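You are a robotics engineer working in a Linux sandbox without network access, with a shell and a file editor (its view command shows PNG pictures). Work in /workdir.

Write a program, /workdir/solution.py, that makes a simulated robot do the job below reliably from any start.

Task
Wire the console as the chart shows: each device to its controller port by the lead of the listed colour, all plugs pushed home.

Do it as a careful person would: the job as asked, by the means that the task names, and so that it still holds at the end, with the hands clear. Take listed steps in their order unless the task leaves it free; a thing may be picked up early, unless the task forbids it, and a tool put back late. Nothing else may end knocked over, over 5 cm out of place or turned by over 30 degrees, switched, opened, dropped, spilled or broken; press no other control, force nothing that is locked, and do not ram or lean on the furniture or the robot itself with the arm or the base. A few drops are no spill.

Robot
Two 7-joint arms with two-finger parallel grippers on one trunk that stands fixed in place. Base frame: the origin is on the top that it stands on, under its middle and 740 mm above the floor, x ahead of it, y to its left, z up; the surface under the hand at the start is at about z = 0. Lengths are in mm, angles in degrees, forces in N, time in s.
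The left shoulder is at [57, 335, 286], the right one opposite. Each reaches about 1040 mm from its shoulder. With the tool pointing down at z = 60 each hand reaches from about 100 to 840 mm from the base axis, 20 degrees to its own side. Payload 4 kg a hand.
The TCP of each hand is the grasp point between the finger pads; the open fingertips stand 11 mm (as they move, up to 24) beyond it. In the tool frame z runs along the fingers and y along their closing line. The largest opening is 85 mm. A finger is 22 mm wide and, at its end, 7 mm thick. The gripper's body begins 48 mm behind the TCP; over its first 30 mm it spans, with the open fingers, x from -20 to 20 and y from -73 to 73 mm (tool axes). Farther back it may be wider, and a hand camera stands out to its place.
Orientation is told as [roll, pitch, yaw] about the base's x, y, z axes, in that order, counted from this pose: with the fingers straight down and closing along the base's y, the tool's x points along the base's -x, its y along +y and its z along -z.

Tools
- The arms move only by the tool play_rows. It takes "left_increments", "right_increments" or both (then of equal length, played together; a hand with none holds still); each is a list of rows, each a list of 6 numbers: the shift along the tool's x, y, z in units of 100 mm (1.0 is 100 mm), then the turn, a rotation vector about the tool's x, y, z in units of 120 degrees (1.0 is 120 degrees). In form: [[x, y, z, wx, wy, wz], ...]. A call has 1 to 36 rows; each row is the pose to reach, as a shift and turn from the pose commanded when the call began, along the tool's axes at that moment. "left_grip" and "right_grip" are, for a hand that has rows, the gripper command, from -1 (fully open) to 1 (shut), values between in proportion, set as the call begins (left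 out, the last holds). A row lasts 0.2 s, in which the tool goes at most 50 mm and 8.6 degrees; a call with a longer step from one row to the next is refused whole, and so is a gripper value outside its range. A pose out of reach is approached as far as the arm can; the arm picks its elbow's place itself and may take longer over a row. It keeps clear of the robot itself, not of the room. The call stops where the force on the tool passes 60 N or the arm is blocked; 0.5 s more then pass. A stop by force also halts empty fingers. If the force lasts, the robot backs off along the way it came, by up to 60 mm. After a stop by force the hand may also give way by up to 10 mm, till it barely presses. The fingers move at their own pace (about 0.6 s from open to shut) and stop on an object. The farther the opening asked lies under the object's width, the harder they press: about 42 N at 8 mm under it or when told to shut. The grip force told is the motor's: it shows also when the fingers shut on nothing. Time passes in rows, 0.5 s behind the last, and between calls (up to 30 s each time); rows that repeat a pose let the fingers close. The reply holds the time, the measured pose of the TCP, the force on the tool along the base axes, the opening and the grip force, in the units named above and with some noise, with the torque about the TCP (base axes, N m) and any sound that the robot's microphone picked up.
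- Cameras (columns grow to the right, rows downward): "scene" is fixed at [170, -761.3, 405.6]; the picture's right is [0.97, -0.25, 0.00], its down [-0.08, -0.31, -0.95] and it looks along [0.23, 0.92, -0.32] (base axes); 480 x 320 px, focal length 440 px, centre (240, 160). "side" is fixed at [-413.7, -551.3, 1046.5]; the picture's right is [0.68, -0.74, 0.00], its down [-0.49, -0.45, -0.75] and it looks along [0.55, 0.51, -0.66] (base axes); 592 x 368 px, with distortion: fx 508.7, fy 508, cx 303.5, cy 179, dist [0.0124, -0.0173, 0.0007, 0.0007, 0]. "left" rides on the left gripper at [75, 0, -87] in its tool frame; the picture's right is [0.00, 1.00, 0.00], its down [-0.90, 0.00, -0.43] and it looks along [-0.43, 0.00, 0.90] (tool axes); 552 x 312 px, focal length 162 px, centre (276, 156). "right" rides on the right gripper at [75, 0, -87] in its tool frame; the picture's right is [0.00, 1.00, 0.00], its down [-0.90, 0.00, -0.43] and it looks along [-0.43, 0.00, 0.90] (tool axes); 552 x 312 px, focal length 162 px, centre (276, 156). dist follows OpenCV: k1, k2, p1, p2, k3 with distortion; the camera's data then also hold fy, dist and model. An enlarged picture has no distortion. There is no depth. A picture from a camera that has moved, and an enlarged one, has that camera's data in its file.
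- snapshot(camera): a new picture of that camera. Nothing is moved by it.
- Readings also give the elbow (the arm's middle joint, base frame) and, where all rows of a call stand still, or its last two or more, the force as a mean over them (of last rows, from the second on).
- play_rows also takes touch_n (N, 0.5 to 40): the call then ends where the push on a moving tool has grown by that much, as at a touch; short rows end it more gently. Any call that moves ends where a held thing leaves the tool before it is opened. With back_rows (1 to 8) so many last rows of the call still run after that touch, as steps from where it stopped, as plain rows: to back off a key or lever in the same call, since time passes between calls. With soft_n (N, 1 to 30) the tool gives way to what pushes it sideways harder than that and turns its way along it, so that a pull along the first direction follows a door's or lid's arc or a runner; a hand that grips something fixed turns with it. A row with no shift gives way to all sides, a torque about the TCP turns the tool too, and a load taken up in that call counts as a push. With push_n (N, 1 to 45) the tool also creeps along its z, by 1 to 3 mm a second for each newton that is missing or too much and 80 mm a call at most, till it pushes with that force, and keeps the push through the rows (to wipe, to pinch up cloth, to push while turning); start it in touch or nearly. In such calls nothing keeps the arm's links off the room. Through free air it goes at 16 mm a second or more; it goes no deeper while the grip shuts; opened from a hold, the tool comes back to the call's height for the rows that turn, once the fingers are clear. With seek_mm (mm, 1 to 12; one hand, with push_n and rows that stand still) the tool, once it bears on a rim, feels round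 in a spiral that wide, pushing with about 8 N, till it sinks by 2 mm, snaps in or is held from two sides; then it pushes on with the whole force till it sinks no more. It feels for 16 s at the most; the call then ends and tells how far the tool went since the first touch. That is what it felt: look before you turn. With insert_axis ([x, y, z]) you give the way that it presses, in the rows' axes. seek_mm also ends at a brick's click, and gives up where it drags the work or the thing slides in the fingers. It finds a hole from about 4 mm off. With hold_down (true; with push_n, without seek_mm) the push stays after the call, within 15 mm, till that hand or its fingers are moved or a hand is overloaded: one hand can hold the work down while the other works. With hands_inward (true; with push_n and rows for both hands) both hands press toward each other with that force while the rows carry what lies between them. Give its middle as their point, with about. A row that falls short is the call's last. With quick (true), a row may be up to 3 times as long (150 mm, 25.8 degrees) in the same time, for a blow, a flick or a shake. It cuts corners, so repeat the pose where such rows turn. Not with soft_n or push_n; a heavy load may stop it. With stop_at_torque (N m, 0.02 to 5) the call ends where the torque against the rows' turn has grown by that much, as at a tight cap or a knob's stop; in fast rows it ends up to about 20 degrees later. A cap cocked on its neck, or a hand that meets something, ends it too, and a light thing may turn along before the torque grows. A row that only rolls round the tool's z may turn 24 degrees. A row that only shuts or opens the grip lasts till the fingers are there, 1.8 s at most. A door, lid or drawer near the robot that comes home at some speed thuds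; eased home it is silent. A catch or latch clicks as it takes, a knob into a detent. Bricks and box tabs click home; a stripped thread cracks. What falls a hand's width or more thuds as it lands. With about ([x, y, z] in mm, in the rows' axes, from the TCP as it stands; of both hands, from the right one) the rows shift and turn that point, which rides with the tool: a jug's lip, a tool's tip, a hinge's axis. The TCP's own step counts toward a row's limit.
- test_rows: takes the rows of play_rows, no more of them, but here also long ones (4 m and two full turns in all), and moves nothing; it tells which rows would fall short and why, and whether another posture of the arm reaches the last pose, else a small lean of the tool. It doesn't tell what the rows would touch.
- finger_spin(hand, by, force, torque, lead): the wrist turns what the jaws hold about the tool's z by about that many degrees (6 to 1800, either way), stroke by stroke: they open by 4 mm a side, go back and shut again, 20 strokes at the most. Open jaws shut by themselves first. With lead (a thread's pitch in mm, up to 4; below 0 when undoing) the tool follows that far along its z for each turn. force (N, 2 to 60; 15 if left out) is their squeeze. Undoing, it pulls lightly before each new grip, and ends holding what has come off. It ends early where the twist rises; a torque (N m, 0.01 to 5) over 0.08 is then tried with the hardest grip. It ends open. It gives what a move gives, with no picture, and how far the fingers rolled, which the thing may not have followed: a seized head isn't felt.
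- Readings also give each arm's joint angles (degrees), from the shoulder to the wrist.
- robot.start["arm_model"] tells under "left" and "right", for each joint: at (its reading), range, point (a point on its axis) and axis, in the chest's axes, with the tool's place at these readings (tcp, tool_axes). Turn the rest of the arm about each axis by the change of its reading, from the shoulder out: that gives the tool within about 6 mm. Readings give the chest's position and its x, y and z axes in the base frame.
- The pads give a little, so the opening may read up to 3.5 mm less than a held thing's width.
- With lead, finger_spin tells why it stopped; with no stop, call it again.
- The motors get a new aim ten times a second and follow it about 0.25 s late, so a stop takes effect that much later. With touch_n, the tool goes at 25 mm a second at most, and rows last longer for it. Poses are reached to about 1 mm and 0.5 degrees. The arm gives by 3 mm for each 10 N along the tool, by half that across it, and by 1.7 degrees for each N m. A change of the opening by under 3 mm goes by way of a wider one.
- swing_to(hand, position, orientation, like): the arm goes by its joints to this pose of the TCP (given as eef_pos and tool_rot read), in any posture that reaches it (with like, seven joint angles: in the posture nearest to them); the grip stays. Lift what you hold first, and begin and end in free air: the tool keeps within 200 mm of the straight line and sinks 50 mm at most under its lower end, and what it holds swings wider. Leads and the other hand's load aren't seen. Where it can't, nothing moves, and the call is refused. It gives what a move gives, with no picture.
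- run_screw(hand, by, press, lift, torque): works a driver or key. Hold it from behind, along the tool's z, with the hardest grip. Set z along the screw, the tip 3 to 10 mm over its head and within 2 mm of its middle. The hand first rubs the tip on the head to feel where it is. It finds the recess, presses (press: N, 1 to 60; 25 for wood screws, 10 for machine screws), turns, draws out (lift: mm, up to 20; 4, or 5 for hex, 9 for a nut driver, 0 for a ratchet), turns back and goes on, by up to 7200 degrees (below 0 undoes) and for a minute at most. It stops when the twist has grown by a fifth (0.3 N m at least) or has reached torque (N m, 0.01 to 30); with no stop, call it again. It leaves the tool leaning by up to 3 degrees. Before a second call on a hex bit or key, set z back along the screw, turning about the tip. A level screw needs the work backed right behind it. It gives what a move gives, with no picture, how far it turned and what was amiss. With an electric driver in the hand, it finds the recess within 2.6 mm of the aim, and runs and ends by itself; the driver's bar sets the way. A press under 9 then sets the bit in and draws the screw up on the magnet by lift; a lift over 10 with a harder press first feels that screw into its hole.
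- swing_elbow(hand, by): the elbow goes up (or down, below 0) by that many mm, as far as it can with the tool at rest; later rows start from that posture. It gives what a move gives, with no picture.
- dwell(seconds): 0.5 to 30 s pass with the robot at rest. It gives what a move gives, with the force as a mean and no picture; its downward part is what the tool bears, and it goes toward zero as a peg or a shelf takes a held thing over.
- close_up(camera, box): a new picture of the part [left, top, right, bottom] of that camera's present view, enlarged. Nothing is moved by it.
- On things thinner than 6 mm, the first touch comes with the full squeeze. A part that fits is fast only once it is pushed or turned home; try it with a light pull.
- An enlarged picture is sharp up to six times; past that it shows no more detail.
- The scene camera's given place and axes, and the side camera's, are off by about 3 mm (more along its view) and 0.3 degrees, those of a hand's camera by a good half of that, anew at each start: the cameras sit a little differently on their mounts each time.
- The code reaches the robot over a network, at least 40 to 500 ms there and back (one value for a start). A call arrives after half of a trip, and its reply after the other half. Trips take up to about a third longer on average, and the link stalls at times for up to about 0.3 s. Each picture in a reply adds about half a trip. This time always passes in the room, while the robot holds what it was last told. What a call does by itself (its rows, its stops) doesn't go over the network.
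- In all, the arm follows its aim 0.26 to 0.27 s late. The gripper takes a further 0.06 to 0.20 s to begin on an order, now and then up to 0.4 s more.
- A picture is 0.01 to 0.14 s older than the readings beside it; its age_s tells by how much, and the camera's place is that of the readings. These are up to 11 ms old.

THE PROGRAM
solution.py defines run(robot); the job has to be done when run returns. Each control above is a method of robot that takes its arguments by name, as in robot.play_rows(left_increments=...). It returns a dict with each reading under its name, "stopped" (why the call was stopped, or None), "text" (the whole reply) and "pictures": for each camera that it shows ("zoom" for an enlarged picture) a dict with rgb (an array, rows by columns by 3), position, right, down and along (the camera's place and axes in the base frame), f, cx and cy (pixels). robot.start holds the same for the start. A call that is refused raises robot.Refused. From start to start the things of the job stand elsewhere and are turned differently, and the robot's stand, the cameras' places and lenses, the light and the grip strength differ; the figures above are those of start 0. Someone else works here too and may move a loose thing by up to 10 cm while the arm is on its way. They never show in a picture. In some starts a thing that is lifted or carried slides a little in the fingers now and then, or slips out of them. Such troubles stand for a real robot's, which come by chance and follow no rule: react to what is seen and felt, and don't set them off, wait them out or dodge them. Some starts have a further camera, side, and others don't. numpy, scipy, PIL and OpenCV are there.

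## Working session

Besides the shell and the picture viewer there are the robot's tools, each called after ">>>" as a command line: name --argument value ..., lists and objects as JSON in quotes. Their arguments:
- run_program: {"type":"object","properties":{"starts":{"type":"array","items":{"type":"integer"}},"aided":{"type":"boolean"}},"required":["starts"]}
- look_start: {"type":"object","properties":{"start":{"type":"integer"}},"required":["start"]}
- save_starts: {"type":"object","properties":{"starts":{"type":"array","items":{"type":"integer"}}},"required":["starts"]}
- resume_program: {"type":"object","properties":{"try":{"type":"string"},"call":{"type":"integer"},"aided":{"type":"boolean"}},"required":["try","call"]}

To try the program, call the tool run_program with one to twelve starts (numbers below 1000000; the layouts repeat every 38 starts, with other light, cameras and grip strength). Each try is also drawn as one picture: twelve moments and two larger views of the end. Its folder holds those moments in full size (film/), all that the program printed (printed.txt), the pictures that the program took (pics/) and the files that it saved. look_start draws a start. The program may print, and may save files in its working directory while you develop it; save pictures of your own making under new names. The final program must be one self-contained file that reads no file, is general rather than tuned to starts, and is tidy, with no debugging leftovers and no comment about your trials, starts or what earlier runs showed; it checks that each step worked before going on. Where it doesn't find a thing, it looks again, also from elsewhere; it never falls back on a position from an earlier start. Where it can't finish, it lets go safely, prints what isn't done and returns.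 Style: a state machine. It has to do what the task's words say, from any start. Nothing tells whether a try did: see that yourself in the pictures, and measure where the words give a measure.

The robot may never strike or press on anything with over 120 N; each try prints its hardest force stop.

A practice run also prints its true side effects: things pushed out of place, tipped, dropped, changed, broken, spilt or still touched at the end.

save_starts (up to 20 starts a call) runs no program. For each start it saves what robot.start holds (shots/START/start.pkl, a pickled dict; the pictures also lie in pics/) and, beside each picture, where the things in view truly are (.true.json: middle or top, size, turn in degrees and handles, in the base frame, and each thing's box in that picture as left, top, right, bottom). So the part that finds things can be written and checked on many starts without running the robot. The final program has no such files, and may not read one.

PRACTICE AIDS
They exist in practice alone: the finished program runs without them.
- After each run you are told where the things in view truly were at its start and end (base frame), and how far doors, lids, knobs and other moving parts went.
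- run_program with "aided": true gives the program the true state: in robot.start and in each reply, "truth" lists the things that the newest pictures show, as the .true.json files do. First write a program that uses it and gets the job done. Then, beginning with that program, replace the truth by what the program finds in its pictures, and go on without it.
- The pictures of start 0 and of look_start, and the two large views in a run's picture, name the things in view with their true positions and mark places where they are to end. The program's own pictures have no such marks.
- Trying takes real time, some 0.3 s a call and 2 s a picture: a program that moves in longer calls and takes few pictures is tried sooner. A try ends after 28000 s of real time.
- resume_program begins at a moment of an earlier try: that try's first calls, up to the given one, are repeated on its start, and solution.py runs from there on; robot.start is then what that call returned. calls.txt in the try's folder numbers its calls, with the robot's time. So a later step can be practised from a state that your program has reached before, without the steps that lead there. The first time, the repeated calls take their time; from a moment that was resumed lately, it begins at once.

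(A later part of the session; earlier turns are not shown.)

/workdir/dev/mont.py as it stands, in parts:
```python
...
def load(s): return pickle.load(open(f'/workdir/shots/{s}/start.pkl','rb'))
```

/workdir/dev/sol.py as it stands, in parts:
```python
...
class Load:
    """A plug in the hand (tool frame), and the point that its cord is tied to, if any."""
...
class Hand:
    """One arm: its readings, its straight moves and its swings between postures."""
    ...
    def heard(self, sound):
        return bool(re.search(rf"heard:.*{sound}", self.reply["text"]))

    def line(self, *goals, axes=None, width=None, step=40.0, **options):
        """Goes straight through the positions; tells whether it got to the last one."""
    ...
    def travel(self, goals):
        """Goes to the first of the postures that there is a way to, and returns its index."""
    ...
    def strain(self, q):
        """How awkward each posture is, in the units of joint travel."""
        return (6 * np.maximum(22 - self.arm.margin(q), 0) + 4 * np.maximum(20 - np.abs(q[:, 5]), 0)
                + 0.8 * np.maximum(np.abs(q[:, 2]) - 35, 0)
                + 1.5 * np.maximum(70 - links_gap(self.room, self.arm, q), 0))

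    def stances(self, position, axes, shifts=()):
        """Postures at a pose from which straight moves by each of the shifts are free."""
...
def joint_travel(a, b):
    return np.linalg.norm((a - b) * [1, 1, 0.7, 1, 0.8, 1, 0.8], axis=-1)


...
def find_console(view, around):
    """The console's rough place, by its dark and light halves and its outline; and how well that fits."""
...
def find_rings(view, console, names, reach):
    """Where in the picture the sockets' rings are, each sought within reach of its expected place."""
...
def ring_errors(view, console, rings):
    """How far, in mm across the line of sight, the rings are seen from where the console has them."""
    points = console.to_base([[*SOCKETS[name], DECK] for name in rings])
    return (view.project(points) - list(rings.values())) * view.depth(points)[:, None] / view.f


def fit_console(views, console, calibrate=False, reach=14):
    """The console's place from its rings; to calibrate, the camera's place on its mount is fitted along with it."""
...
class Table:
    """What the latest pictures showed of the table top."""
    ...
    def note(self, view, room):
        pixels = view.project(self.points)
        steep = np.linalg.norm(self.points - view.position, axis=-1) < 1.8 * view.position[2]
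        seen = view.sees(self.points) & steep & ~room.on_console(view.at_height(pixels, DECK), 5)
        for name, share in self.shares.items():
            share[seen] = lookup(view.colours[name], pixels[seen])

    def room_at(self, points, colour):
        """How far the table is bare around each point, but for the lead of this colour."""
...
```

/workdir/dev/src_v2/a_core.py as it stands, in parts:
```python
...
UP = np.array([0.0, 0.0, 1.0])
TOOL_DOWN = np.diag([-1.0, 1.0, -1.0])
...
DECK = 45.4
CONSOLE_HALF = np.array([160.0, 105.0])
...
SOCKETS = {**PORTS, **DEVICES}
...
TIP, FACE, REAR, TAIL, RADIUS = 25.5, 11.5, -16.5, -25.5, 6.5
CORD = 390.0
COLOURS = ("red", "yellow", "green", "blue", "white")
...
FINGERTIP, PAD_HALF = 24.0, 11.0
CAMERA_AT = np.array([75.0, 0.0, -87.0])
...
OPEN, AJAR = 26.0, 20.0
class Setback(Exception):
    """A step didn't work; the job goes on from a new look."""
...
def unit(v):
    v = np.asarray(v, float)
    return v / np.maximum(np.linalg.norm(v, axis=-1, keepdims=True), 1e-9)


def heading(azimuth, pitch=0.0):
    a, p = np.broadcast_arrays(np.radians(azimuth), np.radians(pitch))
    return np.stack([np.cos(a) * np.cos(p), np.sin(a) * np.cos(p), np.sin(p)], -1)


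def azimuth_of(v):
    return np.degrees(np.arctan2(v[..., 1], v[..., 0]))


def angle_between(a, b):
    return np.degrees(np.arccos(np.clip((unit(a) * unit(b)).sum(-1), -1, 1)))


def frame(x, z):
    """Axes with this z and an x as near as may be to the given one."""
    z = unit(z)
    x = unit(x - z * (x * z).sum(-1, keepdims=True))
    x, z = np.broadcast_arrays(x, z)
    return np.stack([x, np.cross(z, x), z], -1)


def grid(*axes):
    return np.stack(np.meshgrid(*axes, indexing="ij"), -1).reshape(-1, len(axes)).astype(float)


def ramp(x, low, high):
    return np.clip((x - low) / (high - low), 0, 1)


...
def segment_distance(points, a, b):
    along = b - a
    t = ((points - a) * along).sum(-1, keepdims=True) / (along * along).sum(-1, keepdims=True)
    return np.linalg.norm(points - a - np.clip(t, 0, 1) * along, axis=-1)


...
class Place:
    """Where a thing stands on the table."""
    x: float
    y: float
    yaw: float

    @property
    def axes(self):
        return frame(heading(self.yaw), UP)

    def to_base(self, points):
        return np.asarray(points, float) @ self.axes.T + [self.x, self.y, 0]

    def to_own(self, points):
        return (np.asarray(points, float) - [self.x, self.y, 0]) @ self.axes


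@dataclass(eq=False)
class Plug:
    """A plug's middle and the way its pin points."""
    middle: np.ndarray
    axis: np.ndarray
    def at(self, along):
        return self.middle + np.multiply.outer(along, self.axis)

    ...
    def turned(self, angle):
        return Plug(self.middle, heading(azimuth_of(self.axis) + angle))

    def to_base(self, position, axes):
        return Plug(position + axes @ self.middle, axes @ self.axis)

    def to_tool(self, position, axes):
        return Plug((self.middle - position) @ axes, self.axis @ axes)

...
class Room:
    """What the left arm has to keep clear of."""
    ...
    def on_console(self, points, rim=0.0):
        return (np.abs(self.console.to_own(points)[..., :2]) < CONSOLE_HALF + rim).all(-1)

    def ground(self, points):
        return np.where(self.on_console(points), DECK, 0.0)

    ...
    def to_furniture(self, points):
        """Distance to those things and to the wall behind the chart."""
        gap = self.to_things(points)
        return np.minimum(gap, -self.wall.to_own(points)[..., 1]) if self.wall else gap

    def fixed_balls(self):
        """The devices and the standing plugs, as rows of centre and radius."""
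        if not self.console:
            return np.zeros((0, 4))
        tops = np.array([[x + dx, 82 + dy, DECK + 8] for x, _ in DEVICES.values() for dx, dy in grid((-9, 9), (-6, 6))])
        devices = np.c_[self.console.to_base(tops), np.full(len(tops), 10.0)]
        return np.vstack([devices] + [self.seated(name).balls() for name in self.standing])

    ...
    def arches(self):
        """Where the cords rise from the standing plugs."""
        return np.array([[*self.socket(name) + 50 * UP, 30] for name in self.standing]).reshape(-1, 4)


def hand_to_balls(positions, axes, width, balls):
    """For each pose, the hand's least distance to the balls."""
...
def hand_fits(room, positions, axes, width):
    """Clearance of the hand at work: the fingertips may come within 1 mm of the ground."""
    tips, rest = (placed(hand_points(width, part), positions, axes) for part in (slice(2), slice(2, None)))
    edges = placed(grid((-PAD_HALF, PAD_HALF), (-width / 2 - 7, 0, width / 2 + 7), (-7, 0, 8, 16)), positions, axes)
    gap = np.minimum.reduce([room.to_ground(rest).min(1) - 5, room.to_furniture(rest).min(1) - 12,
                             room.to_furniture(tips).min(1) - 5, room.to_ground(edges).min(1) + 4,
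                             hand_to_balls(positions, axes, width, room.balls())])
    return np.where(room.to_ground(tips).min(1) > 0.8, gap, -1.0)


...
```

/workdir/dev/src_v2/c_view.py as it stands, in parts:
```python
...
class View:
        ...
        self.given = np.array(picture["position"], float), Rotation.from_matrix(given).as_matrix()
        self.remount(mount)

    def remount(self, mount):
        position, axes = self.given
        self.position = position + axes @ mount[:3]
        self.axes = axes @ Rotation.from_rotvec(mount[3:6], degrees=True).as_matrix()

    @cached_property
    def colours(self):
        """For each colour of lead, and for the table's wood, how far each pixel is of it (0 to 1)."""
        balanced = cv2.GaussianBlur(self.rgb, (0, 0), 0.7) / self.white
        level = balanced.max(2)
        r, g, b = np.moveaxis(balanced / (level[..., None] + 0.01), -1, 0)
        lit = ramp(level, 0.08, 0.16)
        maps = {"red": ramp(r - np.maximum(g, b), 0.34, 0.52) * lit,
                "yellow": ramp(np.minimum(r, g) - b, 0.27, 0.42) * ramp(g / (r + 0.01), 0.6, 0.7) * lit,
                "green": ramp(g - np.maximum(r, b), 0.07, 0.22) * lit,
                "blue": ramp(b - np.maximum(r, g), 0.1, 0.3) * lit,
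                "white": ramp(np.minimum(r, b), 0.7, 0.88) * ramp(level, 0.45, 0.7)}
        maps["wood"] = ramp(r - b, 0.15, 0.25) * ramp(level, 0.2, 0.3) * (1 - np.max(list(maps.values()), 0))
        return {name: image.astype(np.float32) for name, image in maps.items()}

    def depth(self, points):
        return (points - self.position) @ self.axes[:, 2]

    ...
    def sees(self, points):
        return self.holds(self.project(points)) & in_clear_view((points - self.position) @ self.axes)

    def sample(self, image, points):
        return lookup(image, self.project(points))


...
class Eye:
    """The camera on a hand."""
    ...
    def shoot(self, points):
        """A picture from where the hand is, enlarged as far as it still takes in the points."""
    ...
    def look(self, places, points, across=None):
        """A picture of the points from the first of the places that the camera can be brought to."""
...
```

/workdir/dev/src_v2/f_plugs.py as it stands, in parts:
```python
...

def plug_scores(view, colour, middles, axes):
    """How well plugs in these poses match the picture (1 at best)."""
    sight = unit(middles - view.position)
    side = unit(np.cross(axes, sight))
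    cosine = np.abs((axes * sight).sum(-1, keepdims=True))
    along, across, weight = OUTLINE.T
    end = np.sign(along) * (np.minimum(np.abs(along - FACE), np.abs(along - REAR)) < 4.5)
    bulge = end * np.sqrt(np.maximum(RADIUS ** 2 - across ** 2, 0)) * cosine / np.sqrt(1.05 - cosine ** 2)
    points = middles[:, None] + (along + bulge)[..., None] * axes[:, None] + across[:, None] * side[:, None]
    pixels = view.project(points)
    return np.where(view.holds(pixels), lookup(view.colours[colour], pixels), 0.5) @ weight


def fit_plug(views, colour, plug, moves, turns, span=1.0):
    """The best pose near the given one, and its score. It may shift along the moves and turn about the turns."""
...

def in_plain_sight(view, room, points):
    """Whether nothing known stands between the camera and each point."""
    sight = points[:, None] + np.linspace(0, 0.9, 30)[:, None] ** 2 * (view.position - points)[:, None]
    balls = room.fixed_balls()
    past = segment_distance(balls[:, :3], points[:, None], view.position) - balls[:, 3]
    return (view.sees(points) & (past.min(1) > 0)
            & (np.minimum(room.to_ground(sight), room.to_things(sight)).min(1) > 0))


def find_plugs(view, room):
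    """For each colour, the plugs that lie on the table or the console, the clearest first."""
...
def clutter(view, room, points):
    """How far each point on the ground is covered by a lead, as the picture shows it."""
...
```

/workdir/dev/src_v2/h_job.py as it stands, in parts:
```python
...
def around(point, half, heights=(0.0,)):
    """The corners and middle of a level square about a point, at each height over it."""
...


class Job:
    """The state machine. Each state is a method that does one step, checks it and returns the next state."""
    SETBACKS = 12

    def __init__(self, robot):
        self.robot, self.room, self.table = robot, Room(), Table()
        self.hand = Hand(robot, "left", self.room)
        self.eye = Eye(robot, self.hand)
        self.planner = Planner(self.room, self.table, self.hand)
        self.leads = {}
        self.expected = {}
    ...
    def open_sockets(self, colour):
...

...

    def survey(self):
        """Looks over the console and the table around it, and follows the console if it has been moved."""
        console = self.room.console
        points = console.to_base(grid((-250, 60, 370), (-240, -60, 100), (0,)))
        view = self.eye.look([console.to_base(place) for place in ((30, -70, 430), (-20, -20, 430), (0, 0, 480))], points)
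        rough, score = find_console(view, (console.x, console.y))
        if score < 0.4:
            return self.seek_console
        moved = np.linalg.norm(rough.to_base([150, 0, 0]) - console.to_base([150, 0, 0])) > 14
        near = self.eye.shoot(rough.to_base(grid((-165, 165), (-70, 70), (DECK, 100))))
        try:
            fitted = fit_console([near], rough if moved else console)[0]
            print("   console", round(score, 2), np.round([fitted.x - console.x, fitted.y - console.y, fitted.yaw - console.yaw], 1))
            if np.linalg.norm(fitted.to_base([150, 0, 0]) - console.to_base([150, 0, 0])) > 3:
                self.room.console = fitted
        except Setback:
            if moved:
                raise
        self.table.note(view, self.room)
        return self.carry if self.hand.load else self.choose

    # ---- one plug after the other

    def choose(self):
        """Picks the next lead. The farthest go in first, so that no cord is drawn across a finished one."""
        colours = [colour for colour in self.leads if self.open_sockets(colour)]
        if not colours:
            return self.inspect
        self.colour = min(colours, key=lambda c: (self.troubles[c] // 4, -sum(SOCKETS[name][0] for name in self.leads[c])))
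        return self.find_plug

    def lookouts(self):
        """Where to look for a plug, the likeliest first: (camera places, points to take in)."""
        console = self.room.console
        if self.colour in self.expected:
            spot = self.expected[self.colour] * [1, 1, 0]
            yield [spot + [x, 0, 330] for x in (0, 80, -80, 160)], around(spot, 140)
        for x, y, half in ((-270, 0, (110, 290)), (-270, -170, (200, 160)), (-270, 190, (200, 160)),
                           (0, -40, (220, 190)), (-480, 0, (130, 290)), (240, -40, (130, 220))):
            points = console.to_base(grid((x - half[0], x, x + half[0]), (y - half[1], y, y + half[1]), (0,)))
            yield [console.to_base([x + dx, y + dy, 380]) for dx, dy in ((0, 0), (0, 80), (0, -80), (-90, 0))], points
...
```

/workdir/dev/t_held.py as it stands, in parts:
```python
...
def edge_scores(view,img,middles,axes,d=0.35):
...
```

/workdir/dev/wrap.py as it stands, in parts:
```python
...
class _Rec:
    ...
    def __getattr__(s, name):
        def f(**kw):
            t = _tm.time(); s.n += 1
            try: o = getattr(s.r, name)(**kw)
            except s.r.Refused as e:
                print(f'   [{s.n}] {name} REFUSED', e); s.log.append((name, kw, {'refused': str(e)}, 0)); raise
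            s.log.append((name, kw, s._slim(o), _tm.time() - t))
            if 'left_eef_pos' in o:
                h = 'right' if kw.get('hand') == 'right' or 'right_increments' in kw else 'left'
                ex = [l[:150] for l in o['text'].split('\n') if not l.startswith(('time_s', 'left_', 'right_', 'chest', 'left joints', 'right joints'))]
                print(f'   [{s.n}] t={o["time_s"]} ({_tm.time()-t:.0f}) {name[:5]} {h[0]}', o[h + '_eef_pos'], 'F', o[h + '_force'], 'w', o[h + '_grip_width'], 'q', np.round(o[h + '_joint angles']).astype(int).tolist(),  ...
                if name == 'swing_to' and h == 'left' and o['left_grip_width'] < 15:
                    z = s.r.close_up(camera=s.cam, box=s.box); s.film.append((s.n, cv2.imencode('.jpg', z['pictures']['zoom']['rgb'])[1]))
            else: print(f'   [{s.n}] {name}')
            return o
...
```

```bash
cd /workdir/dev; cat > build.sh <<'E'
#!/bin/bash
# build.sh [wrap.py]: with arguments, a dev build (keeps the lines marked '# dev'); without, the final program
cd /workdir/dev
cat src/*.py > sol.py
if [ $# = 0 ]; then grep -v '# dev$' sol.py > ../solution.py; else cp sol.py ../solution.py; fi
for f in "$@"; do cat $f >> ../solution.py; done
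python3 -m py_compile ../solution.py; rm -rf ../__pycache__
E
python - <<'E'
import re
def sub(path, old, new, count=1):
    s=open(path).read(); assert old in s, (path, old); open(path,'w').write(s.replace(old,new,count))
sub('src/c_view.py','''    def depth(self, points):''','''    @cached_property
    def tones(self):
        """The picture on a scale on which an edge counts the same in light and shade."""
        return np.log(cv2.GaussianBlur(self.rgb, (0, 0), 0.8) + 12)

    def depth(self, points):''')
sub('src/f_plugs.py','''def plug_scores(''','''# The edges of a plug: along its axis, out from it, the angle round it from the side that faces the camera,
# the edge's normal (along and out), and its weight.
EDGES = np.vstack([np.c_[points, np.full(len(points), weight / len(points))] for weight, points in (
    (0.30, grid((FACE - 0.1,), (6.1,), np.linspace(-66, 66, 12), (1,), (0.1,))),
    (0.25, grid((REAR + 0.1,), (6.1,), np.linspace(-66, 66, 12), (-1,), (0.1,))),
    (0.12, grid((19, 21, 23), (1.8,), (-90, 90), (0,), (1,))),
    (0.18, grid((TIP,), (1.0,), (-50, 0, 50), (1,), (0,))),
    (0.10, grid((-23,), (3.0,), (-90, 90), (0,), (1,))),
    (0.05, grid((TAIL,), (2.6,), (-50, 0, 50), (-1,), (0,))))])


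def plug_scores(''')
sub('src/f_plugs.py','''def in_plain_sight(''','''def edge_scores(view, middles, axes, reach):
    """How well the edges of plugs in these poses lie within reach of edges in the picture (1 at best)."""
    side = unit(np.cross(axes, middles - view.position))
    own_axes = np.stack([axes, np.cross(axes, side), side], 1)
    along, out, angle, normal_along, normal_out, weight = EDGES.T
    inside, outside = (
        view.sample(view.tones, middles[:, None] + (heading(angle)[:, [2, 0, 1]] * (out + step * normal_out)[:, None]
                                                    + np.outer(along + step * normal_along, [1, 0, 0])) @ own_axes)
        for step in (-reach, reach))
    contrast = np.linalg.norm(inside - outside, axis=-1)
    return contrast / (contrast + 0.25) @ weight


def fit_held(view, plug, hinge):
    """The pose of a plug between the pads, where it can slide and turn about the hinge; and its score."""
    sight = unit(plug.middle - view.position)
    moves, best = np.array([np.cross(hinge, sight), sight, hinge]), np.zeros(4)
    coarse = grid(np.arange(-10, 10.1, 0.6), np.arange(-6, 7, 3), (-0.6, 0, 0.6), np.arange(-45, 76, 3))
    fine = grid(*[np.arange(-2, 3)] * 4) * [0.3, 1.5, 0.25, 1.5]
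    for changes, reach in ((coarse, 0.55), (fine, 0.35), (fine, 0.35), (fine / 2, 0.35), (fine / 4, 0.35)):
        tries = best + changes
        turn = np.radians(tries[:, 3:])
        plugs = Plug(plug.middle + tries[:, :3] @ moves, plug.axis * np.cos(turn) + np.cross(hinge, plug.axis) * np.sin(turn))
        scores = edge_scores(view, plugs.middle, plugs.axis, reach) - tries ** 2 @ [0, 1e-3, 0, 1e-5]
        best = tries[scores.argmax()]
    return plugs[scores.argmax()], float(scores.max())


def in_plain_sight(''')
E
cat > src/g_plan.py <<'E'


# ---------------------------------------------------------------- planning

PLUGGING_SLANTS = (35, 30, 42, 50)
CARRYING_SLANTS = (90, 70, 110, 50, 130, 35, 145)
BITE, STANDOFF, DROP, LIFT, HOVER, BACK = 5.3, 70.0, 18.0, 75.0, 95.0, 45.0
HANGING, LANDING = 420.0, 335.0
ANEW, HOPELESS = 300.0, 900.0


def grip_of(slant, flipped=False, back=0.0):
    """A plug in the tool frame, taken with the fingers at this angle to it and their tips just off the ground."""
    acute = np.radians(min(slant, 180 - slant))
    if slant in PLUGGING_SLANTS and not flipped:
        corner = FACE - 4.4 - 2 * PAD_HALF * np.sin(acute)
    else:
        corner = (FACE + REAR) / 2 - np.sign(90.1 - slant) * min(BITE * (np.tan(acute) - 1 / np.tan(acute)) / 2, PAD_HALF)
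    sine, cosine = np.sin(np.radians(slant)), np.cos(np.radians(slant))
    axis, up = np.array([sine, 0, cosine]), np.array([cosine, 0, -sine])
    middle = np.array([-PAD_HALF * np.sign(90.1 - slant), 0, FINGERTIP]) + BITE * up + (back - corner) * axis
    mirror = [-1 if flipped else 1, 1, 1]
    return Plug(middle * mirror, axis * mirror)


def girth(grip):
    """How thick the lead is where this grip has it: at the plug's body or behind that."""
    return 2 * RADIUS if (FINGERTIP * UP - grip.middle) @ grip.axis > REAR - PAD_HALF else 5.3


def taking_pose(plug, grip):
    """The hand's pose that holds a lying plug by this grip; also for many plugs at once."""
    axes = frame(-UP, plug.axis) @ frame(UP, grip.axis).T
    return plug.middle - axes @ grip.middle, axes


def seated_pose(socket, grip, side):
    """The hand's pose that has the held plug home in the socket, with the camera on the given side."""
    axes = frame(heading(side), -UP) @ frame(-UP, grip.axis).T
    return socket - axes @ grip.at(FACE), axes


def standoff(position, axes, distance=STANDOFF):
    """Where the hand waits before it takes a plug, which it sees from there just beyond the fingertips."""
    if axes[2, 0] > 0.3:
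        return position - distance * axes @ unit([0.15, 0, 1]) + DROP * UP
    return position - distance * axes @ unit([0.45, 0, 1])


def nearness(points, places):
    """The cost of being near places that have been tried before."""
    distances = np.linalg.norm(points[:, None, :2] - np.reshape(places, (-1, 3))[:, :2], axis=-1)
    return 250 * ramp(distances, 70, 20).sum(1)


@dataclass
class Step:
    """A way for the hand to work: its pose and opening, its grip, and the posture to begin from."""
    position: np.ndarray
    axes: np.ndarray
    width: float
    grip: Plug
    posture: np.ndarray
    cost: float

    @property
    def plug(self):
        return self.grip.to_base(self.position, self.axes)


def best_of(steps, count=12):
    return sorted(steps, key=lambda step: step.cost)[:count]


class Planner:
    """Chooses how to take, carry, lay down and plug in."""

    def __init__(self, room, table, hand):
        self.room, self.table, self.hand = room, table, hand
        self.failed = []

    def steps(self, position, axes, width, grip, postures, cost):
        """The steps at a pose, one for each posture; none where the hand has failed before."""
        if not len(postures) or any(np.linalg.norm(position - step.position) < 7
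                                    and angle_between(axes.T, step.axes.T).max() < 20 for step in self.failed):
            return []
        return [Step(position, axes, width, grip, q, cost + strain) for q, strain in zip(postures, self.hand.strain(postures))]

    def from_here(self, steps, weight=1.0):
        """The best of the steps, counting the way to them."""
        for step in steps:
            step.cost += weight * joint_travel(step.posture, self.hand.joints)
        return best_of(steps)

    def brush(self, position, axes, width):
        """The cost of the hand's brushing the cords of standing plugs."""
        return 3 * max(-hand_to_balls(position[None], axes[None], width, self.room.arches())[0], 0)

    def free_run(self, position, axes, width, way, clearance):
        """How far along a way, given as its end, the hand keeps this clearance."""
        path = position + np.outer(np.linspace(0, 1, 40), way)
        free = hand_fits(self.room, path, axes, width) > clearance
        return path[max(np.argmin(np.r_[free, False]) - 1, 0)]

    # ---- taking

    def room_to_take(self, plug, grip):
        """The opening with which the hand fits around a lying plug, and the clearance it has then."""
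        position, axes = taking_pose(plug, grip)
        above = position + DROP * UP
        path = np.vstack([position + np.outer([0, 0.5, 2], DROP * UP), np.linspace(above, standoff(position, axes), 4)])
        room = copy.copy(self.room)
        room.lying = [other for other in room.lying if np.linalg.norm(other.middle - plug.middle) > 9]
        widths = np.array([OPEN, AJAR]) - 2 * RADIUS + girth(grip)
        wide, narrow = (hand_fits(room, path, axes, width).min() for width in widths)
        return (widths[0], wide) if wide > min(3, narrow - 1) else (widths[1], narrow - 1)

    def takings(self, plug, grip, view=None):
        """The ways to take a lying plug by this grip."""
        position, axes = taking_pose(plug, grip)
        width, gap = self.room_to_take(plug, grip)
        if gap < 0:
            return []
        cost = 15 * max(4 - gap, 0) + self.brush(position, axes, width)
        if view:
            tips = grid(np.arange(-PAD_HALF, 12, 4), np.outer((-1, 1), width / 2 + np.array([-3, 2, 7])).ravel(), (FINGERTIP,))
            feet = position + tips @ axes.T
            feet = feet[feet[:, 2] < feet[:, 2].min() + 5]
            feet[:, 2] = plug.middle[2] - 4.5
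            cost += 1500 * clutter(view, self.room, feet).mean()
        for distance in (STANDOFF, 0.55 * STANDOFF):
            wait = standoff(position, axes, distance)
            q = self.hand.stances(wait, axes, [position - wait, position + LIFT * UP - wait])
            if len(q):
                return self.steps(position, axes, width, grip, q, cost + STANDOFF - distance)
        return []

    def direct(self, plugs, name, view, cord_way):
        """The best ways to take one of the plugs so that it can be plugged in."""
        steps = []
        for slant in PLUGGING_SLANTS:
            grip = grip_of(slant)
            takings = [step for plug in plugs for step in self.takings(plug, grip, view)]
            ends = self.pluggings(name, grip, cord_way) if takings else []
            postures, costs = np.array([end.posture for end in ends]), np.array([end.cost for end in ends])
            for step in takings if ends else ():
                step.cost += (0.5 * joint_travel(step.posture, postures) + costs).min() + 5 * abs(slant - PLUGGING_SLANTS[0])
                steps.append(step)
            if min((step.cost for step in steps), default=np.inf) < 150:
                break
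        return self.from_here(steps, 0.3)

    def aside(self, plugs, view):
        """The best ways to take one of the plugs, at need behind its body, only to lay it down elsewhere."""
        holds = [(slant, 0) for slant in CARRYING_SLANTS] + [(90, 26), (90, 40)]
        steps = []
        for plug, (slant, back), flipped in itertools.product(plugs, holds, (False, True)):
            for step in self.takings(plug, grip_of(slant, flipped, back), view):
                step.cost += 2 * abs(slant - 90) + 8 * back
                steps.append(step)
        return self.from_here(steps, 0.3)

    def trouble(self, plug):
        """What it would cost to take a plug that lay like this: ANEW if only to lay it down again."""
        for slant in (35, 50):
            steps = self.takings(plug, grip_of(slant))
            if steps:
                return min(best_of(steps)[0].cost + 5 * (slant - 35), ANEW - 50)
        return ANEW if any(self.takings(plug, grip_of(90, flipped)) for flipped in (False, True)) else HOPELESS

    # ---- plugging in

    def room_to_plug(self, position, axes):
        path = position + np.vstack([np.outer([0, 15, 30, 50, HOVER], UP), np.outer([-20, -BACK], axes[:, 2])])
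        return hand_fits(self.room, path, axes, AJAR + 2).min()

    def pluggings(self, name, grip, cord_way):
        """The ways to bring a held plug home; its cord leaves on the side away from the camera."""
        steps, socket, balls = [], self.room.socket(name), self.room.fixed_balls()
        for side in np.arange(0, 360, 15) + self.room.console.yaw:
            position, axes = seated_pose(socket, grip, side)
            gap = self.room_to_plug(position, axes)
            if gap > 1:
                q = self.hand.stances(position + HOVER * UP, axes, [-HOVER * UP, -HOVER * UP - BACK * axes[:, 2]])
                sight = segment_distance(balls[:, :3], socket, position + 22 * UP + axes @ CAMERA_AT) - balls[:, 3]
                cost = (15 * max(4 - gap, 0) + self.brush(position, axes, AJAR) + 10 * np.clip(8 - sight.min(), 0, 8)
                        + 0.004 * angle_between(-heading(side), cord_way) ** 2)
                steps += self.steps(position, axes, AJAR + 2, grip, q, cost)
        return steps

    def passings(self, point, grip, goal):
        """Postures, best first, that have the held plug pin down with its cord hanging near the point."""
        poses = [seated_pose(point + 30 * heading(side), grip, side) for side in range(0, 360, 20)]
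        q = np.vstack([self.hand.arm.postures(*pose) for pose in poses])
        if not len(q):
            return q
        order = np.argsort(np.hypot(joint_travel(q, self.hand.joints), joint_travel(q, goal)) + self.hand.strain(q))
        return q[order[self.hand.gap(q)[order] > 20]][:6]

    # ---- laying down

    def spots(self, colour, least):
        """Points of the table with this much room around them, and the room that each has."""
        points = self.room.console.to_base(grid(np.arange(-460, 421, 20), np.arange(-320, 321, 20), (RADIUS,)))
        free = np.minimum(self.table.room_at(points, colour), self.room.to_furniture(points + 70 * UP) - 45)
        keep = (free > least) & ~self.room.on_console(points, least)
        return points[keep], free[keep]

    def landing(self, colour, names, avoid):
        """Which socket the first plug of a lead goes to, and how the other one is to land on the way there."""
        points, free = self.spots(colour, 10)
        retake, choices = grip_of(PLUGGING_SLANTS[0]), []
        for name in names:
            away = (points - self.room.socket(name)) * [1, 1, 0]
            plugs, reach = Plug(points, unit(away)), np.linalg.norm(away, axis=1)
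            costs = 5 * np.maximum(75 - free, 0) + 1.5 * np.abs(reach - 0.63 * CORD) + nearness(points, avoid)
            costs[(reach > 0.74 * CORD) | (reach < 0.35 * CORD)] += HOPELESS
            costs[self.hand.arm.slack(plugs.at(TIP) + HANGING * UP, TOOL_DOWN) < 10] += HOPELESS
            order = np.argsort(costs)[:80]
            pose = taking_pose(plugs[order], retake)
            awkward = (self.hand.arm.slack(*pose) < 30) | (hand_fits(self.room, *pose, OPEN) < 3)
            for k in order[np.argsort(costs[order] + ANEW / 2 * awkward)[:8]]:
                short = Plug(plugs[k].at(-30), plugs[k].axis)
                troubles = [self.trouble(plug) for plug in (plugs[k].turned(-30), short, plugs[k].turned(30))]
                choices.append((costs[k] + np.mean(troubles), name, plugs[k]))
        if not choices:
            raise Setback("there is no room on the table for the lead")
        return min(choices, key=lambda choice: choice[0])[1:]

    def layings(self, colour, grip, anchor, origin, avoid):
        """The best ways to lay the held plug on bare table so that it can be taken at a slant.

        A cord that is drawn far turns the plug to point away from where the cord comes from.
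        """
        points, free = self.spots(colour, 18)
        azimuths = np.arange(0, 360, 20)
        plugs = Plug(points.repeat(len(azimuths), 0), np.tile(heading(azimuths), (len(points), 1)))
        source, slack = (origin.at(-0.45 * CORD), 0.45 * CORD) if anchor is None else (anchor, 0.55 * CORD)
        drawn = (plugs.middle - source) * [1, 1, 0]
        pull = ramp(np.linalg.norm(drawn, axis=1) - slack, 0, 60)
        costs = (6 * np.maximum(45 - free.repeat(len(azimuths)), 0) + 0.5 * angle_between(plugs.axis, origin.axis)
                 + 0.4 * np.linalg.norm(plugs.middle - origin.middle, axis=1) + nearness(plugs.middle, avoid)
                 + 6 * pull * np.maximum(angle_between(plugs.axis, drawn) - 10, 0))
        if anchor is not None:
            stretch = np.linalg.norm((plugs.at(TAIL - 35) - anchor)[:, :2], axis=1)
            costs += np.where(stretch < 0.75 * CORD, 4 * np.maximum(stretch - 0.58 * CORD, 0), np.inf)
        retake = grip_of(PLUGGING_SLANTS[0])
        for later, least in ((retake, 35), (grip, 15)):
            costs[self.hand.arm.slack(*taking_pose(plugs, later)) < least] = np.inf
        steps, places = [], 0
        for batch in np.array_split(np.argsort(costs)[:np.isfinite(costs).sum()], 30):
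            for k in batch[hand_fits(self.room, *taking_pose(plugs[batch], retake), OPEN + 16) > 5] if len(batch) else ():
                ways = self.takings(plugs[k], grip)
                trouble = max(self.trouble(plugs[k].turned(angle)) for angle in (-12, 12)) if ways else HOPELESS
                for step in ways if trouble < ANEW else ():
                    step.cost += costs[k] + trouble
                    steps.append(step)
                places += trouble < ANEW
                if places > 12:
                    return self.from_here(steps, 0.5)
        return self.from_here(steps, 0.5)
E
python - <<'E'
def sub(path, old, new, count=1):
    s=open(path).read(); assert old in s, (path, old); open(path,'w').write(s.replace(old,new,count))
sub('src/a_core.py','''    """Clearance of the hand at work: the fingertips may come within 1 mm of the ground."""
''','''    """Clearance of the hand at work in each pose: the fingertips may come within 1 mm of the ground."""
    axes = np.broadcast_to(axes, (len(positions), 3, 3))
''')
s=open('src/h_job.py').read()
head=s[:s.index('    def survey(self):')]
head=head[:head.index('    SETBACKS = 12')]+'''    SETBACKS = 16

    def __init__(self, robot):
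        self.robot, self.room, self.table = robot, Room(), Table()
        self.hand = Hand(robot, "left", self.room)
        self.eye = Eye(robot, self.hand)
        self.planner = Planner(self.room, self.table, self.hand)
        self.leads = {}
        self.expected = {}
        self.tried = {colour: [] for colour in COLOURS}
        self.troubles = dict.fromkeys((None, *COLOURS), 0)
        self.pressed = set()
        self.chart_view = self.view = self.colour = self.socket = self.cord_way = None
        self.plugs = self.step = self.taken = None
        self.direct = self.surveyed = False
        self.pushes = self.layings = 0

    def run(self):
        state = self.make_room
        while state:
            try:
                state = state()
            except Setback as setback:
                print(f"Setback in '{state.__name__}': {setback}.")
                self.troubles[self.colour] += 1
                state = self.after_setback(state)

    def after_setback(self, state):
        if state in (self.take, self.regrip) and self.step:
            self.planner.failed.append(self.step)
        if self.hand.load:
            return self.let_fall if state == self.lay_down or self.setbacks >= self.SETBACKS else self.lay_down
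        return self.withdraw if self.setbacks < self.SETBACKS + 3 else self.report

'''+head[head.index('    @property\n    def setbacks'):]
open('src/h_job.py','w').write(head+'''    def survey(self):
        """Looks over the console and the table around it, and follows the console if it has been moved."""
        console = self.room.console
        points = console.to_base(grid((-250, 60, 370), (-240, -60, 100), (0,)))
        view = self.eye.look([console.to_base(place) for place in ((30, -70, 430), (-20, -20, 430), (0, 0, 480))], points)
        rough, score = find_console(view, (console.x, console.y))
        if score < 0.4:
            raise Setback("the console isn't seen")
        near = self.eye.shoot(rough.to_base(grid((-165, 165), (-70, 70), (DECK, 100))))
        for guess in (rough, console) if console.apart(rough) > 14 else (console,):
            try:
                fitted = fit_console([near], guess)[0]
            except Setback:
                continue
            print("   console", round(score, 2), round(console.apart(rough)), round(console.apart(fitted), 1))  # dev
            if console.apart(fitted) > 3:
                self.room.console = fitted
            break
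        self.table.note(view, self.room)
        return self.carry if self.hand.load else self.choose

    # ---- finding and taking a plug

    def choose(self):
        """Picks the next lead. The farthest go in first, so that no cord is drawn across a finished one."""
        colours = [colour for colour in self.leads if self.open_sockets(colour)]
        if not colours:
            return self.inspect
        self.colour = min(colours, key=lambda c: (self.troubles[c] // 4, -sum(SOCKETS[name][0] for name in self.leads[c])))
        return self.find_plug

    def lookouts(self):
        """Where to look for a plug, the likeliest first: (camera places, points to take in)."""
        console = self.room.console
        if self.colour in self.expected:
            spot = self.expected[self.colour] * [1, 1, 0]
            yield [spot + [x, 0, 330] for x in (0, 80, -80, 160)], around(spot, 140)
        for x, y, half in ((-270, 0, (110, 290)), (-270, -170, (200, 160)), (-270, 190, (200, 160)),
                           (0, -40, (220, 190)), (-480, 0, (130, 290)), (300, -40, (170, 220))):
            points = console.to_base(grid((x - half[0], x, x + half[0]), (y - half[1], y, y + half[1]), (0,)))
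            yield [console.to_base([x + dx, y + dy, 380]) for dx, dy in ((0, 0), (0, 80), (0, -80), (-90, 0))], points

    def find_plug(self):
        for places, points in self.lookouts():
            try:
                self.view = self.eye.look(places, points)
            except Setback:
                continue
            self.table.note(self.view, self.room)
            found = find_plugs(self.view, self.room)
            self.room.lying = [plug for plug in self.room.lying if not self.view.sees(plug.middle)] + sum(found.values(), [])
            self.plugs = found[self.colour][:len(self.open_sockets(self.colour))]
            if self.plugs:
                return self.approach
        return self.start_over(f"no loose {self.colour} plug is found")

    def approach(self):
        """Goes to a plug: to take it for its socket if that can be, else to lay it down in a better place."""
        steps = self.planner.direct(self.plugs, self.open_sockets(self.colour)[0], self.view, self.far_way)
        self.direct = bool(steps)
        print("   found", [(*np.round(self.room.console.to_own(p.middle)).tolist(), round((azimuth_of(p.axis) - self.room.console.yaw + 180) % 360 - 180)) for p in self.plugs])  # dev
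        if not steps and (self.anchor is None or self.layings < 2):
            steps = self.planner.aside(self.plugs, self.view)
        if not steps and self.anchor is None and self.troubles[self.colour] > 3:
            self.room.lying = []
            steps = self.planner.aside(self.plugs, self.view)
        if not steps:
            return self.start_over(f"the hand has no room at the {self.colour} plug")
        self.go_to(steps)
        print(f"Taking {self.colour} at {np.round(self.room.console.to_own(self.step.plug.middle)[:2])} slant {angle_between(self.step.grip.axis, UP):.0f} cost {self.step.cost:.0f}", self.direct, girth(self.step.grip))  # dev
        return self.take

    def start_over(self, reason):
        """A lead whose second plug can't be had is drawn out of the way by its first one."""
        if self.anchor is None or self.setbacks >= self.SETBACKS:
            raise Setback(reason)
        print(f"Unplugging the lead, as {reason}.")
        self.troubles[self.colour] += 1
        self.socket = next(name for name in self.leads[self.colour] if name in self.room.standing)
        self.cord_way = (self.expected[self.colour] - self.anchor) * [1, 1, 0]
        return self.regrip

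    def go_to(self, steps):
        self.step = None
        self.step = steps[self.hand.travel([step.posture for step in steps])]

    def take(self):
        """Looks at the plug from near, and grips it if it still lies there."""
        hand, step = self.hand, self.step
        view = self.eye.shoot(around(step.plug.middle, 40))
        plug, score = fit_plug([view], self.colour, step.plug, np.eye(3)[:2], [UP], 1.3)
        print("   near", round(score, 2), np.round(plug.middle - step.plug.middle, 1)[:2], np.round(angle_between(plug.axis, step.plug.axis)))  # dev
        if score < 0.6:
            raise Setback(f"the {self.colour} plug isn't where it was seen")
        position, axes = taking_pose(plug, step.grip)
        if not hand.line(position + DROP * UP, axes=axes, width=step.width, step=5, touch_n=8):
            raise Setback("the hand was stopped on its way to the plug")
        hand.line(position + (position + DROP * UP - hand.pose[0]) * [1, 1, 0], touch_n=6, step=3)
        if hand.pose[0][2] - position[2] > 2.5:
            raise Setback("the fingers came down on something")
        self.close_on(plug.to_tool(*hand.pose), self.anchor)
        self.room.lying = [other for other in self.room.lying if np.linalg.norm(other.middle - plug.middle) > 12]
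        self.expected[self.colour] = plug.middle
        hand.line(hand.aim[0] + LIFT * UP, step=25)
        self.check_grip()
        self.eye.shoot(hand.load.plug.to_base(*hand.pose).at(np.array([TAIL - 8, TIP + 14])))  # dev
        if not self.direct:
            return self.lay_down
        return self.hoist if self.anchor is None else self.throw

    def close_on(self, plug, anchor):
        """Shuts the fingers on a plug that is at this place in the tool frame."""
        self.hand.grip(0)
        if abs(self.hand.width - girth(self.step.grip)) > 2.5:
            raise Setback(f"the fingers closed to {self.hand.width:.0f} mm, not on a plug")
        self.hand.load = Load(Plug(plug.middle * [1, 0, 1], unit(plug.axis * [1, 0, 1])), anchor)
        self.taken, self.pushes, self.surveyed = self.step, 0, False

    def check_grip(self):
        if self.hand.width < girth(self.taken.grip) - 2.5:
            self.hand.load = None
            self.expected[self.colour] = self.hand.pose[0]
            raise Setback(f"the {self.colour} plug slipped out of the fingers")

    def regrip(self):
        """Takes hold of a plug that stands in its socket."""
        hand, grip = self.hand, grip_of(PLUGGING_SLANTS[0], back=4)
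        self.go_over_socket(grip)
        hand.line(self.step.position - BACK * self.step.axes[:, 2], width=self.step.width, step=20)
        if not hand.line(self.step.position, step=4, touch_n=8):
            raise Setback("the hand was stopped on its way to the standing plug")
        try:
            self.close_on(grip, None)
        finally:
            if hand.width < RADIUS:
                del self.room.standing[self.socket]
                self.expected[self.colour] = hand.pose[0]
        return self.pull_out if self.open_sockets(self.colour) else self.press

    def pull_out(self):
        del self.room.standing[self.socket]
        self.hand.line(self.hand.aim[0] + 20 * UP, step=3)
        self.hand.line(self.step.position + HOVER * UP, step=25)
        self.check_grip()
        return self.hoist

    # ---- carrying it

    def lay_down(self):
        """Lays the held plug where it is easy to take; failing that, back where it was."""
        hand = self.hand
        origin = self.taken.plug if self.taken.plug.axis[2] > -0.5 else Plug(hand.pose[0], -self.far_way)
        steps = self.planner.layings(self.colour, self.taken.grip, self.anchor, origin, self.tried[self.colour])
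        self.layings += 1 if steps else 2
        self.go_to(steps or self.planner.from_here(self.planner.takings(origin, self.taken.grip)))
        print("   laying", bool(steps), np.round(self.room.console.to_own(self.step.plug.middle)[:2]), round((azimuth_of(self.step.plug.axis) - self.room.console.yaw + 180) % 360 - 180))  # dev
        self.check_grip()
        hand.line(self.step.position + DROP * UP, step=25)
        hand.line(self.step.position + 0.3 * UP, touch_n=4, step=3)
        hand.grip(self.step.width)
        hand.load = None
        hand.line(hand.aim[0] + LIFT * UP, step=25)
        self.expected[self.colour] = self.step.plug.middle
        self.tried[self.colour].append(self.step.plug.middle)
        if self.layings > 3:
            self.layings = 2
            raise Setback(f"the {self.colour} plug has been laid down often")
        return self.choose if self.setbacks < self.SETBACKS else self.withdraw

    def let_fall(self):
        """Lowers the held plug as far as there is room, and lets go."""
        hand = self.hand
        position, axes = hand.pose
        hand.load = None
        self.expected[self.colour] = position
        hand.line(self.planner.free_run(position, axes, OPEN, -position[2] * UP, 15), step=12, touch_n=4)
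        hand.grip(OPEN)
        return self.withdraw

    def pass_through(self, points):
        """Carries the held plug through those of the points that it can reach, on the way to its socket."""
        hand, grip = self.hand, self.hand.load.plug
        ends = self.planner.from_here(self.planner.pluggings(self.socket, grip, self.cord_way), 0.5)
        for point in points if ends else ():
            try:
                hand.travel(self.planner.passings(point, grip, ends[0].posture))
            except Setback as e:
                print("   skipped", np.round(point), e)  # dev
                continue
            self.check_grip()

    def hoist(self):
        """Lifts the lead by its first plug, so that the other one hangs, and lands that on bare table."""
        self.room.lying = [plug for plug in self.room.lying if plug not in self.plugs]
        self.socket, other = self.planner.landing(self.colour, self.leads[self.colour], self.tried[self.colour])
        print("   landing", self.socket, np.round(self.room.console.to_own(other.middle)[:2]), round((azimuth_of(other.axis) - self.room.console.yaw + 180) % 360 - 180))  # dev
        self.expected[self.colour], self.cord_way, self.layings = other.middle, other.axis, 0
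        self.tried[self.colour].append(other.middle)
        here, there = self.hand.pose[0] * [1, 1, 0], other.at(TIP) * [1, 1, 0]
        self.pass_through([here + HANGING * UP, there + HANGING * UP, there + LANDING * UP])
        self.hand.load.anchor = there
        return self.carry

    def throw(self):
        """Takes the second plug over and beyond the first, so that the cord's loop falls clear of the open sockets."""
        self.socket, self.cord_way = self.open_sockets(self.colour)[0], self.far_way
        middle = self.room.console.to_base([self.room.console.to_own(self.anchor)[0], 0, 0])
        if (self.hand.pose[0] - middle) @ self.far_way < 100:
            self.pass_through([middle + ahead * self.far_way + z * UP for ahead, z in ((0, 320), (190, 250), (200, 160))])
        return self.carry

    def go_over_socket(self, grip):
        self.go_to(self.planner.from_here(self.planner.pluggings(self.socket, grip, self.cord_way), 0.5))
        print("   side", round(azimuth_of(self.room.console.axes.T @ self.step.axes[:, 0])), "cost", round(self.step.cost))  # dev

    def carry(self):
        """Brings the plug over its socket, and sees that the console is still there."""
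        room = self.room
        self.go_over_socket(self.hand.load.plug)
        self.check_grip()
        view = self.eye.shoot(around(room.socket(self.socket), 80))
        rings = find_rings(view, room.console, [name for name in SOCKETS if name not in room.standing], 8)
        print("   rings", len(rings))  # dev
        if self.surveyed or rings and np.median(np.linalg.norm(ring_errors(view, room.console, rings), axis=1)) < 2.5:
            return self.gauge
        self.surveyed = True
        return self.survey

    # ---- plugging it in

    def gauge(self):
        """Sees how the plug sits in the fingers: it may have lain aslant, or have slid."""
        hand, step = self.hand, self.step
        plug = hand.load.plug.to_base(*hand.pose)
        plug, score = fit_held(self.eye.shoot(plug.at(np.array([TAIL - 8, TIP + 14]))), plug, hand.pose[1][:, 1])
        seen = plug.to_tool(*hand.pose)  # dev
        print("   gauge", round(score, 2), np.round(seen.at(TIP) - hand.load.plug.at(TIP), 1), round(angle_between(seen.axis, UP) - angle_between(hand.load.plug.axis, UP)))  # dev
        if score > 0.55:
            hand.load.plug = plug.to_tool(*hand.pose)
        if angle_between(hand.load.plug.axis, step.grip.axis) > 5:
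            self.go_over_socket(hand.load.plug)
        else:
            step.position, step.axes = seated_pose(self.room.socket(self.socket), hand.load.plug, azimuth_of(step.axes[:, 0]))
        return self.aim

    def aim(self):
        """Sets the pin just over the socket, as the camera sees it."""
        hand, room, step = self.hand, self.room, self.step
        if not (hand.line(step.position + 50 * UP, axes=step.axes, step=25)
                and hand.line(step.position + 21 * UP, step=5, touch_n=6)):
            hand.line(step.position + HOVER * UP, step=25)
            raise Setback("the hand was stopped on its way to the socket")
        self.check_grip()
        view = self.eye.shoot(around(room.socket(self.socket), 13, (0, 25)))
        ring = find_rings(view, room.console, [self.socket], 5)
        forward, sideways = unit(step.axes[:, :2].T * [1, 1, 0])
        error = (room.socket(self.socket) - hand.load.plug.to_base(*hand.pose).at(TIP)) * [1, 1, 0] + 0.8 * forward
        if ring:
            error -= ring_errors(view, room.console, ring)[0, 0] * sideways
        print("   ring", ring and np.round(ring_errors(view, room.console, ring)[0], 1))  # dev
        step.position = hand.aim[0] + error - 21 * UP
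        return self.push if ring and not self.pushes else self.sweep

    def sweep(self):
        """Pushes any cord off the socket with the pin."""
        hand, step = self.hand, self.step
        forward, sideways = unit(step.axes[:, :2].T * [1, 1, 0])
        level = step.position + (TIP - FACE) * UP
        hand.line(level + 7 * UP + 6 * forward, axes=step.axes, step=10)
        hand.line(level - 3 * UP + 6 * forward, touch_n=3, step=2)
        level[2] = min(hand.pose[0][2], level[2] + 2) + 1.5
        hand.line(level + 6 * forward)
        goals = []
        for way in (26 * forward, 16 * sideways, -16 * sideways, -16 * forward):
            goals += [self.planner.free_run(level, step.axes, 2 * RADIUS, way, 1.5)] * 2 + [level]
        hand.line(*goals, step=8, touch_n=8)
        print("   swept", bool(hand.reply["stopped"]))  # dev
        self.eye.shoot(around(self.room.socket(self.socket), 13, (0, 25)))  # dev
        return self.push

    def push(self):
        hand, step = self.hand, self.step
        above = step.position + 18 * UP
        hand.line(above, above, axes=step.axes, step=10)
        hand.line(above, above, push_n=26, seek_mm=5 + 2 * self.pushes, insert_axis=hand.load.plug.axis.tolist())
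        self.pushes += 1
        print("   depth", round(DECK - hand.load.plug.to_base(*hand.pose).at(TIP)[2], 1), np.round((hand.pose[0] - step.position) @ unit(step.axes[:, :2].T * [1, 1, 0]).T, 1), round(float(angle_between(hand.pose[1][:, 2], step.axes[:, 2])), 1), hand.heard("snap"))  # dev
        if hand.heard("snap"):
            print(f"The {self.colour} plug is home in {self.socket}.")
            return self.let_go
        self.eye.shoot(around(self.room.socket(self.socket), 13, (0, 25)))  # dev
        hand.line(hand.aim[0] + 22 * UP, step=6)
        hand.line(step.position + HOVER * UP, axes=step.axes, step=25)
        self.check_grip()
        if self.pushes < 3:
            return self.gauge
        raise Setback(f"the plug didn't go home in {self.socket}")

    def press(self):
        """Makes sure of a plug that stands in its socket."""
        hand = self.hand
        hand.line(*[hand.aim[0]] * 3, push_n=26, seek_mm=1, insert_axis=hand.load.plug.axis.tolist())
        return self.let_go

    def let_go(self):
        hand = self.hand
        self.room.standing[self.socket] = self.colour
        hand.load, self.layings = None, 0
        hand.grip(self.step.width)
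        hand.line(hand.aim[0] - BACK * hand.aim[1][:, 2], step=15)
        hand.line(hand.aim[0] + 70 * UP, step=25)
        if DEV_UNPLUG and self.colour in DEV_UNPLUG and self.open_sockets(self.colour):  # dev
            DEV_UNPLUG.remove(self.colour)  # dev
            return self.start_over("a test")  # dev
        return self.find_plug if self.open_sockets(self.colour) else self.survey

    # ---- the end

    def inspect(self):
        console = self.room.console
        for place in ((0, -230, 260), (-260, -60, 260), (200, -100, 280)):
            self.eye.look([console.to_base(np.add(place, shift)) for shift in ((0, 0, 0), (-50, 40, 30), (0, 80, 60))], console.to_base(grid((-170, 170), (-70, 70), (DECK, 100))))
        return self.report

    def withdraw(self):
        """Opens the hand and lifts it clear after a setback."""
        hand = self.hand
        if hand.pose[0][2] < 150:
            hand.line(hand.pose[0], width=max(hand.width, AJAR + 2))
            hand.line(hand.aim[0] + LIFT * UP, step=15)
        if self.setbacks >= self.SETBACKS:
            return self.report
        return self.choose if self.leads else self.seek_console

    def report(self):
        undone = [f"the {colour} lead isn't in {name}" for colour in self.leads for name in self.open_sockets(colour)]
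        if not self.leads:
            undone.append("the chart hasn't been read, so nothing is wired")
        print("Not done: " + "; ".join(undone) if undone else "The console is wired as the chart shows.")


DEV_UNPLUG = ["red"]  # dev
def run(robot):
    Job(robot).run()
''')
sub('src/a_core.py','''        return (np.asarray(points, float) - [self.x, self.y, 0]) @ self.axes
''','''        return (np.asarray(points, float) - [self.x, self.y, 0]) @ self.axes

    def apart(self, other):
        """How far the ends of the console are from where they would be at the other place."""
        ends = np.outer((-1, 1), [CONSOLE_HALF[0], 0, 0])
        return np.linalg.norm(self.to_base(ends) - other.to_base(ends), axis=1).max()
''')
E
./build.sh wrap.py; python -m pyflakes sol.py 2>/dev/null | head; grep -n "recover" src/*.py
```

```text
(no output)
```

```bash
cd /workdir/dev; python - <<'E'
def sub(path, old, new, count=1):
    s=open(path).read(); assert old in s, (path, old); open(path,'w').write(s.replace(old,new,count))
sub('src/h_job.py','''        origin = self.taken.plug if self.taken.plug.axis[2] > -0.5 else Plug(hand.pose[0], -self.far_way)
''','''        origin = self.taken.plug
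        if origin.axis[2] < -0.5:
            origin = Plug(hand.pose[0] * [1, 1, 0] + RADIUS * UP, -self.far_way)
''')
sub('wrap.py',"s.film.append((s.n, cv2.imencode('.jpg', z['pictures']['zoom']['rgb'])[1]))","s.film.append((s.n, cv2.imencode('.jpg', z['pictures']['zoom']['rgb'])[1])); s.log[-1][2]['film_truth'] = z.get('truth')")
E
./build.sh wrap.py; cat > t_x.py <<'E'
# smoke test: the new code against an old log, as far as the calls agree
import pickle,types,sys,cv2,numpy as np,time
L=pickle.load(open('/workdir/runs/011_start0/log.pkl','rb'))
for _,kw,o,t in L:
    for p in o.get('pictures',{}).values(): p['rgb']=cv2.imdecode(p['rgb'],-1)
import sol as M
class Stop(BaseException): pass
class R:
    class Refused(Exception): pass
    start=L[0][2]; i=0
    def __getattr__(s,name):
        def f(**kw):
            s.i+=1
            if L[s.i][0]!=name: print('diverged',s.i,name); raise Stop()
            if 'refused' in L[s.i][2]: raise s.Refused('x')
            return L[s.i][2]
        return f
job=M.Job(R())
try: job.run()
except Stop: pass
t=time.time(); print(job.planner.landing('white',job.leads['white'],[]),time.time()-t)
p=job.plugs[0]
t=time.time(); print([(round(s.cost),s.width,M.girth(s.grip)) for s in job.planner.aside(job.plugs,job.view)],time.time()-t)
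print([(round(s.cost),s.width,M.girth(s.grip)) for s in job.planner.takings(p,M.grip_of(90,False,26),job.view)][:2])
t=time.time(); S=job.planner.layings('white',M.grip_of(90),None,p,[]); print([(round(s.cost),np.round(job.room.console.to_own(s.plug.middle))) for s in S][:3],time.time()-t)
print(job.planner.free_run(np.array([300,500,300.]),M.TOOL_DOWN,26,-300*M.UP,15))
job.room.standing['IN 1']='blue'; print(len(job.planner.pluggings('IN 1',M.grip_of(35,back=4),np.array([0,1,0.]))))
E
python t_x.py
```

```text
The chart says: START BUTTON to IN 2 by green; GUARD SWITCH to IN 4 by yellow; CUBE SENSOR to IN 1 by blue; READY LAMP to OUT 3 by white; BUZZER to OUT 1 by red
   console 0.78 2 0.8
   found [(-257.0, -28.0, 6.0, 12), (-265.0, 7.0, 6.0, 14)]
Taking white at [-265.    7.] slant 35 cost 151 True 13.0
   near 0.89 [ 0.4 -0.7] 2.0
diverged 31 close_up
('READY LAMP', Plug(middle=array([  78.96303599, -159.38832888,    6.5       ]), axis=array([-0.99395708, -0.10976938, -0.        ]))) 2.317481517791748
[(57, np.float64(26.0), 13.0), (61, np.float64(26.0), 13.0), (61, np.float64(26.0), 13.0), (65, np.float64(26.0), 13.0), (68, np.float64(26.0), 13.0), (72, np.float64(26.0), 13.0), (72, np.float64(26.0), 13.0), (74, np.float64(26.0), 13.0), (78, np.float64(26.0), 13.0), (79, np.float64(26.0), 13.0), (80, np.float64(26.0), 13.0), (81, np.float64(26.0), 13.0)] 1.0233078002929688
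[(128, np.float64(18.3), 5.3), (122, np.float64(18.3), 5.3)]
[(128, array([-300.,  -20.,    6.])), (134, array([-320.,  -20.,    6.])), (137, array([-300.,  -20.,    6.]))] 2.284043788909912
[300.         500.          30.76923077]
375
```

>>> run_program --starts '[0,1,2,4,5,6,13,22]' --aided true

```text
start 0: the simulator could not run this start; take another

start 1: the simulator could not run this start; take another

start 2: the simulator could not run this start; take another

start 4: the simulator could not run this start; take another

start 5: the simulator could not run this start; take another

start 6: the simulator could not run this start; take another

start 13: the simulator could not run this start; take another

start 22: the simulator could not run this start; take another
```

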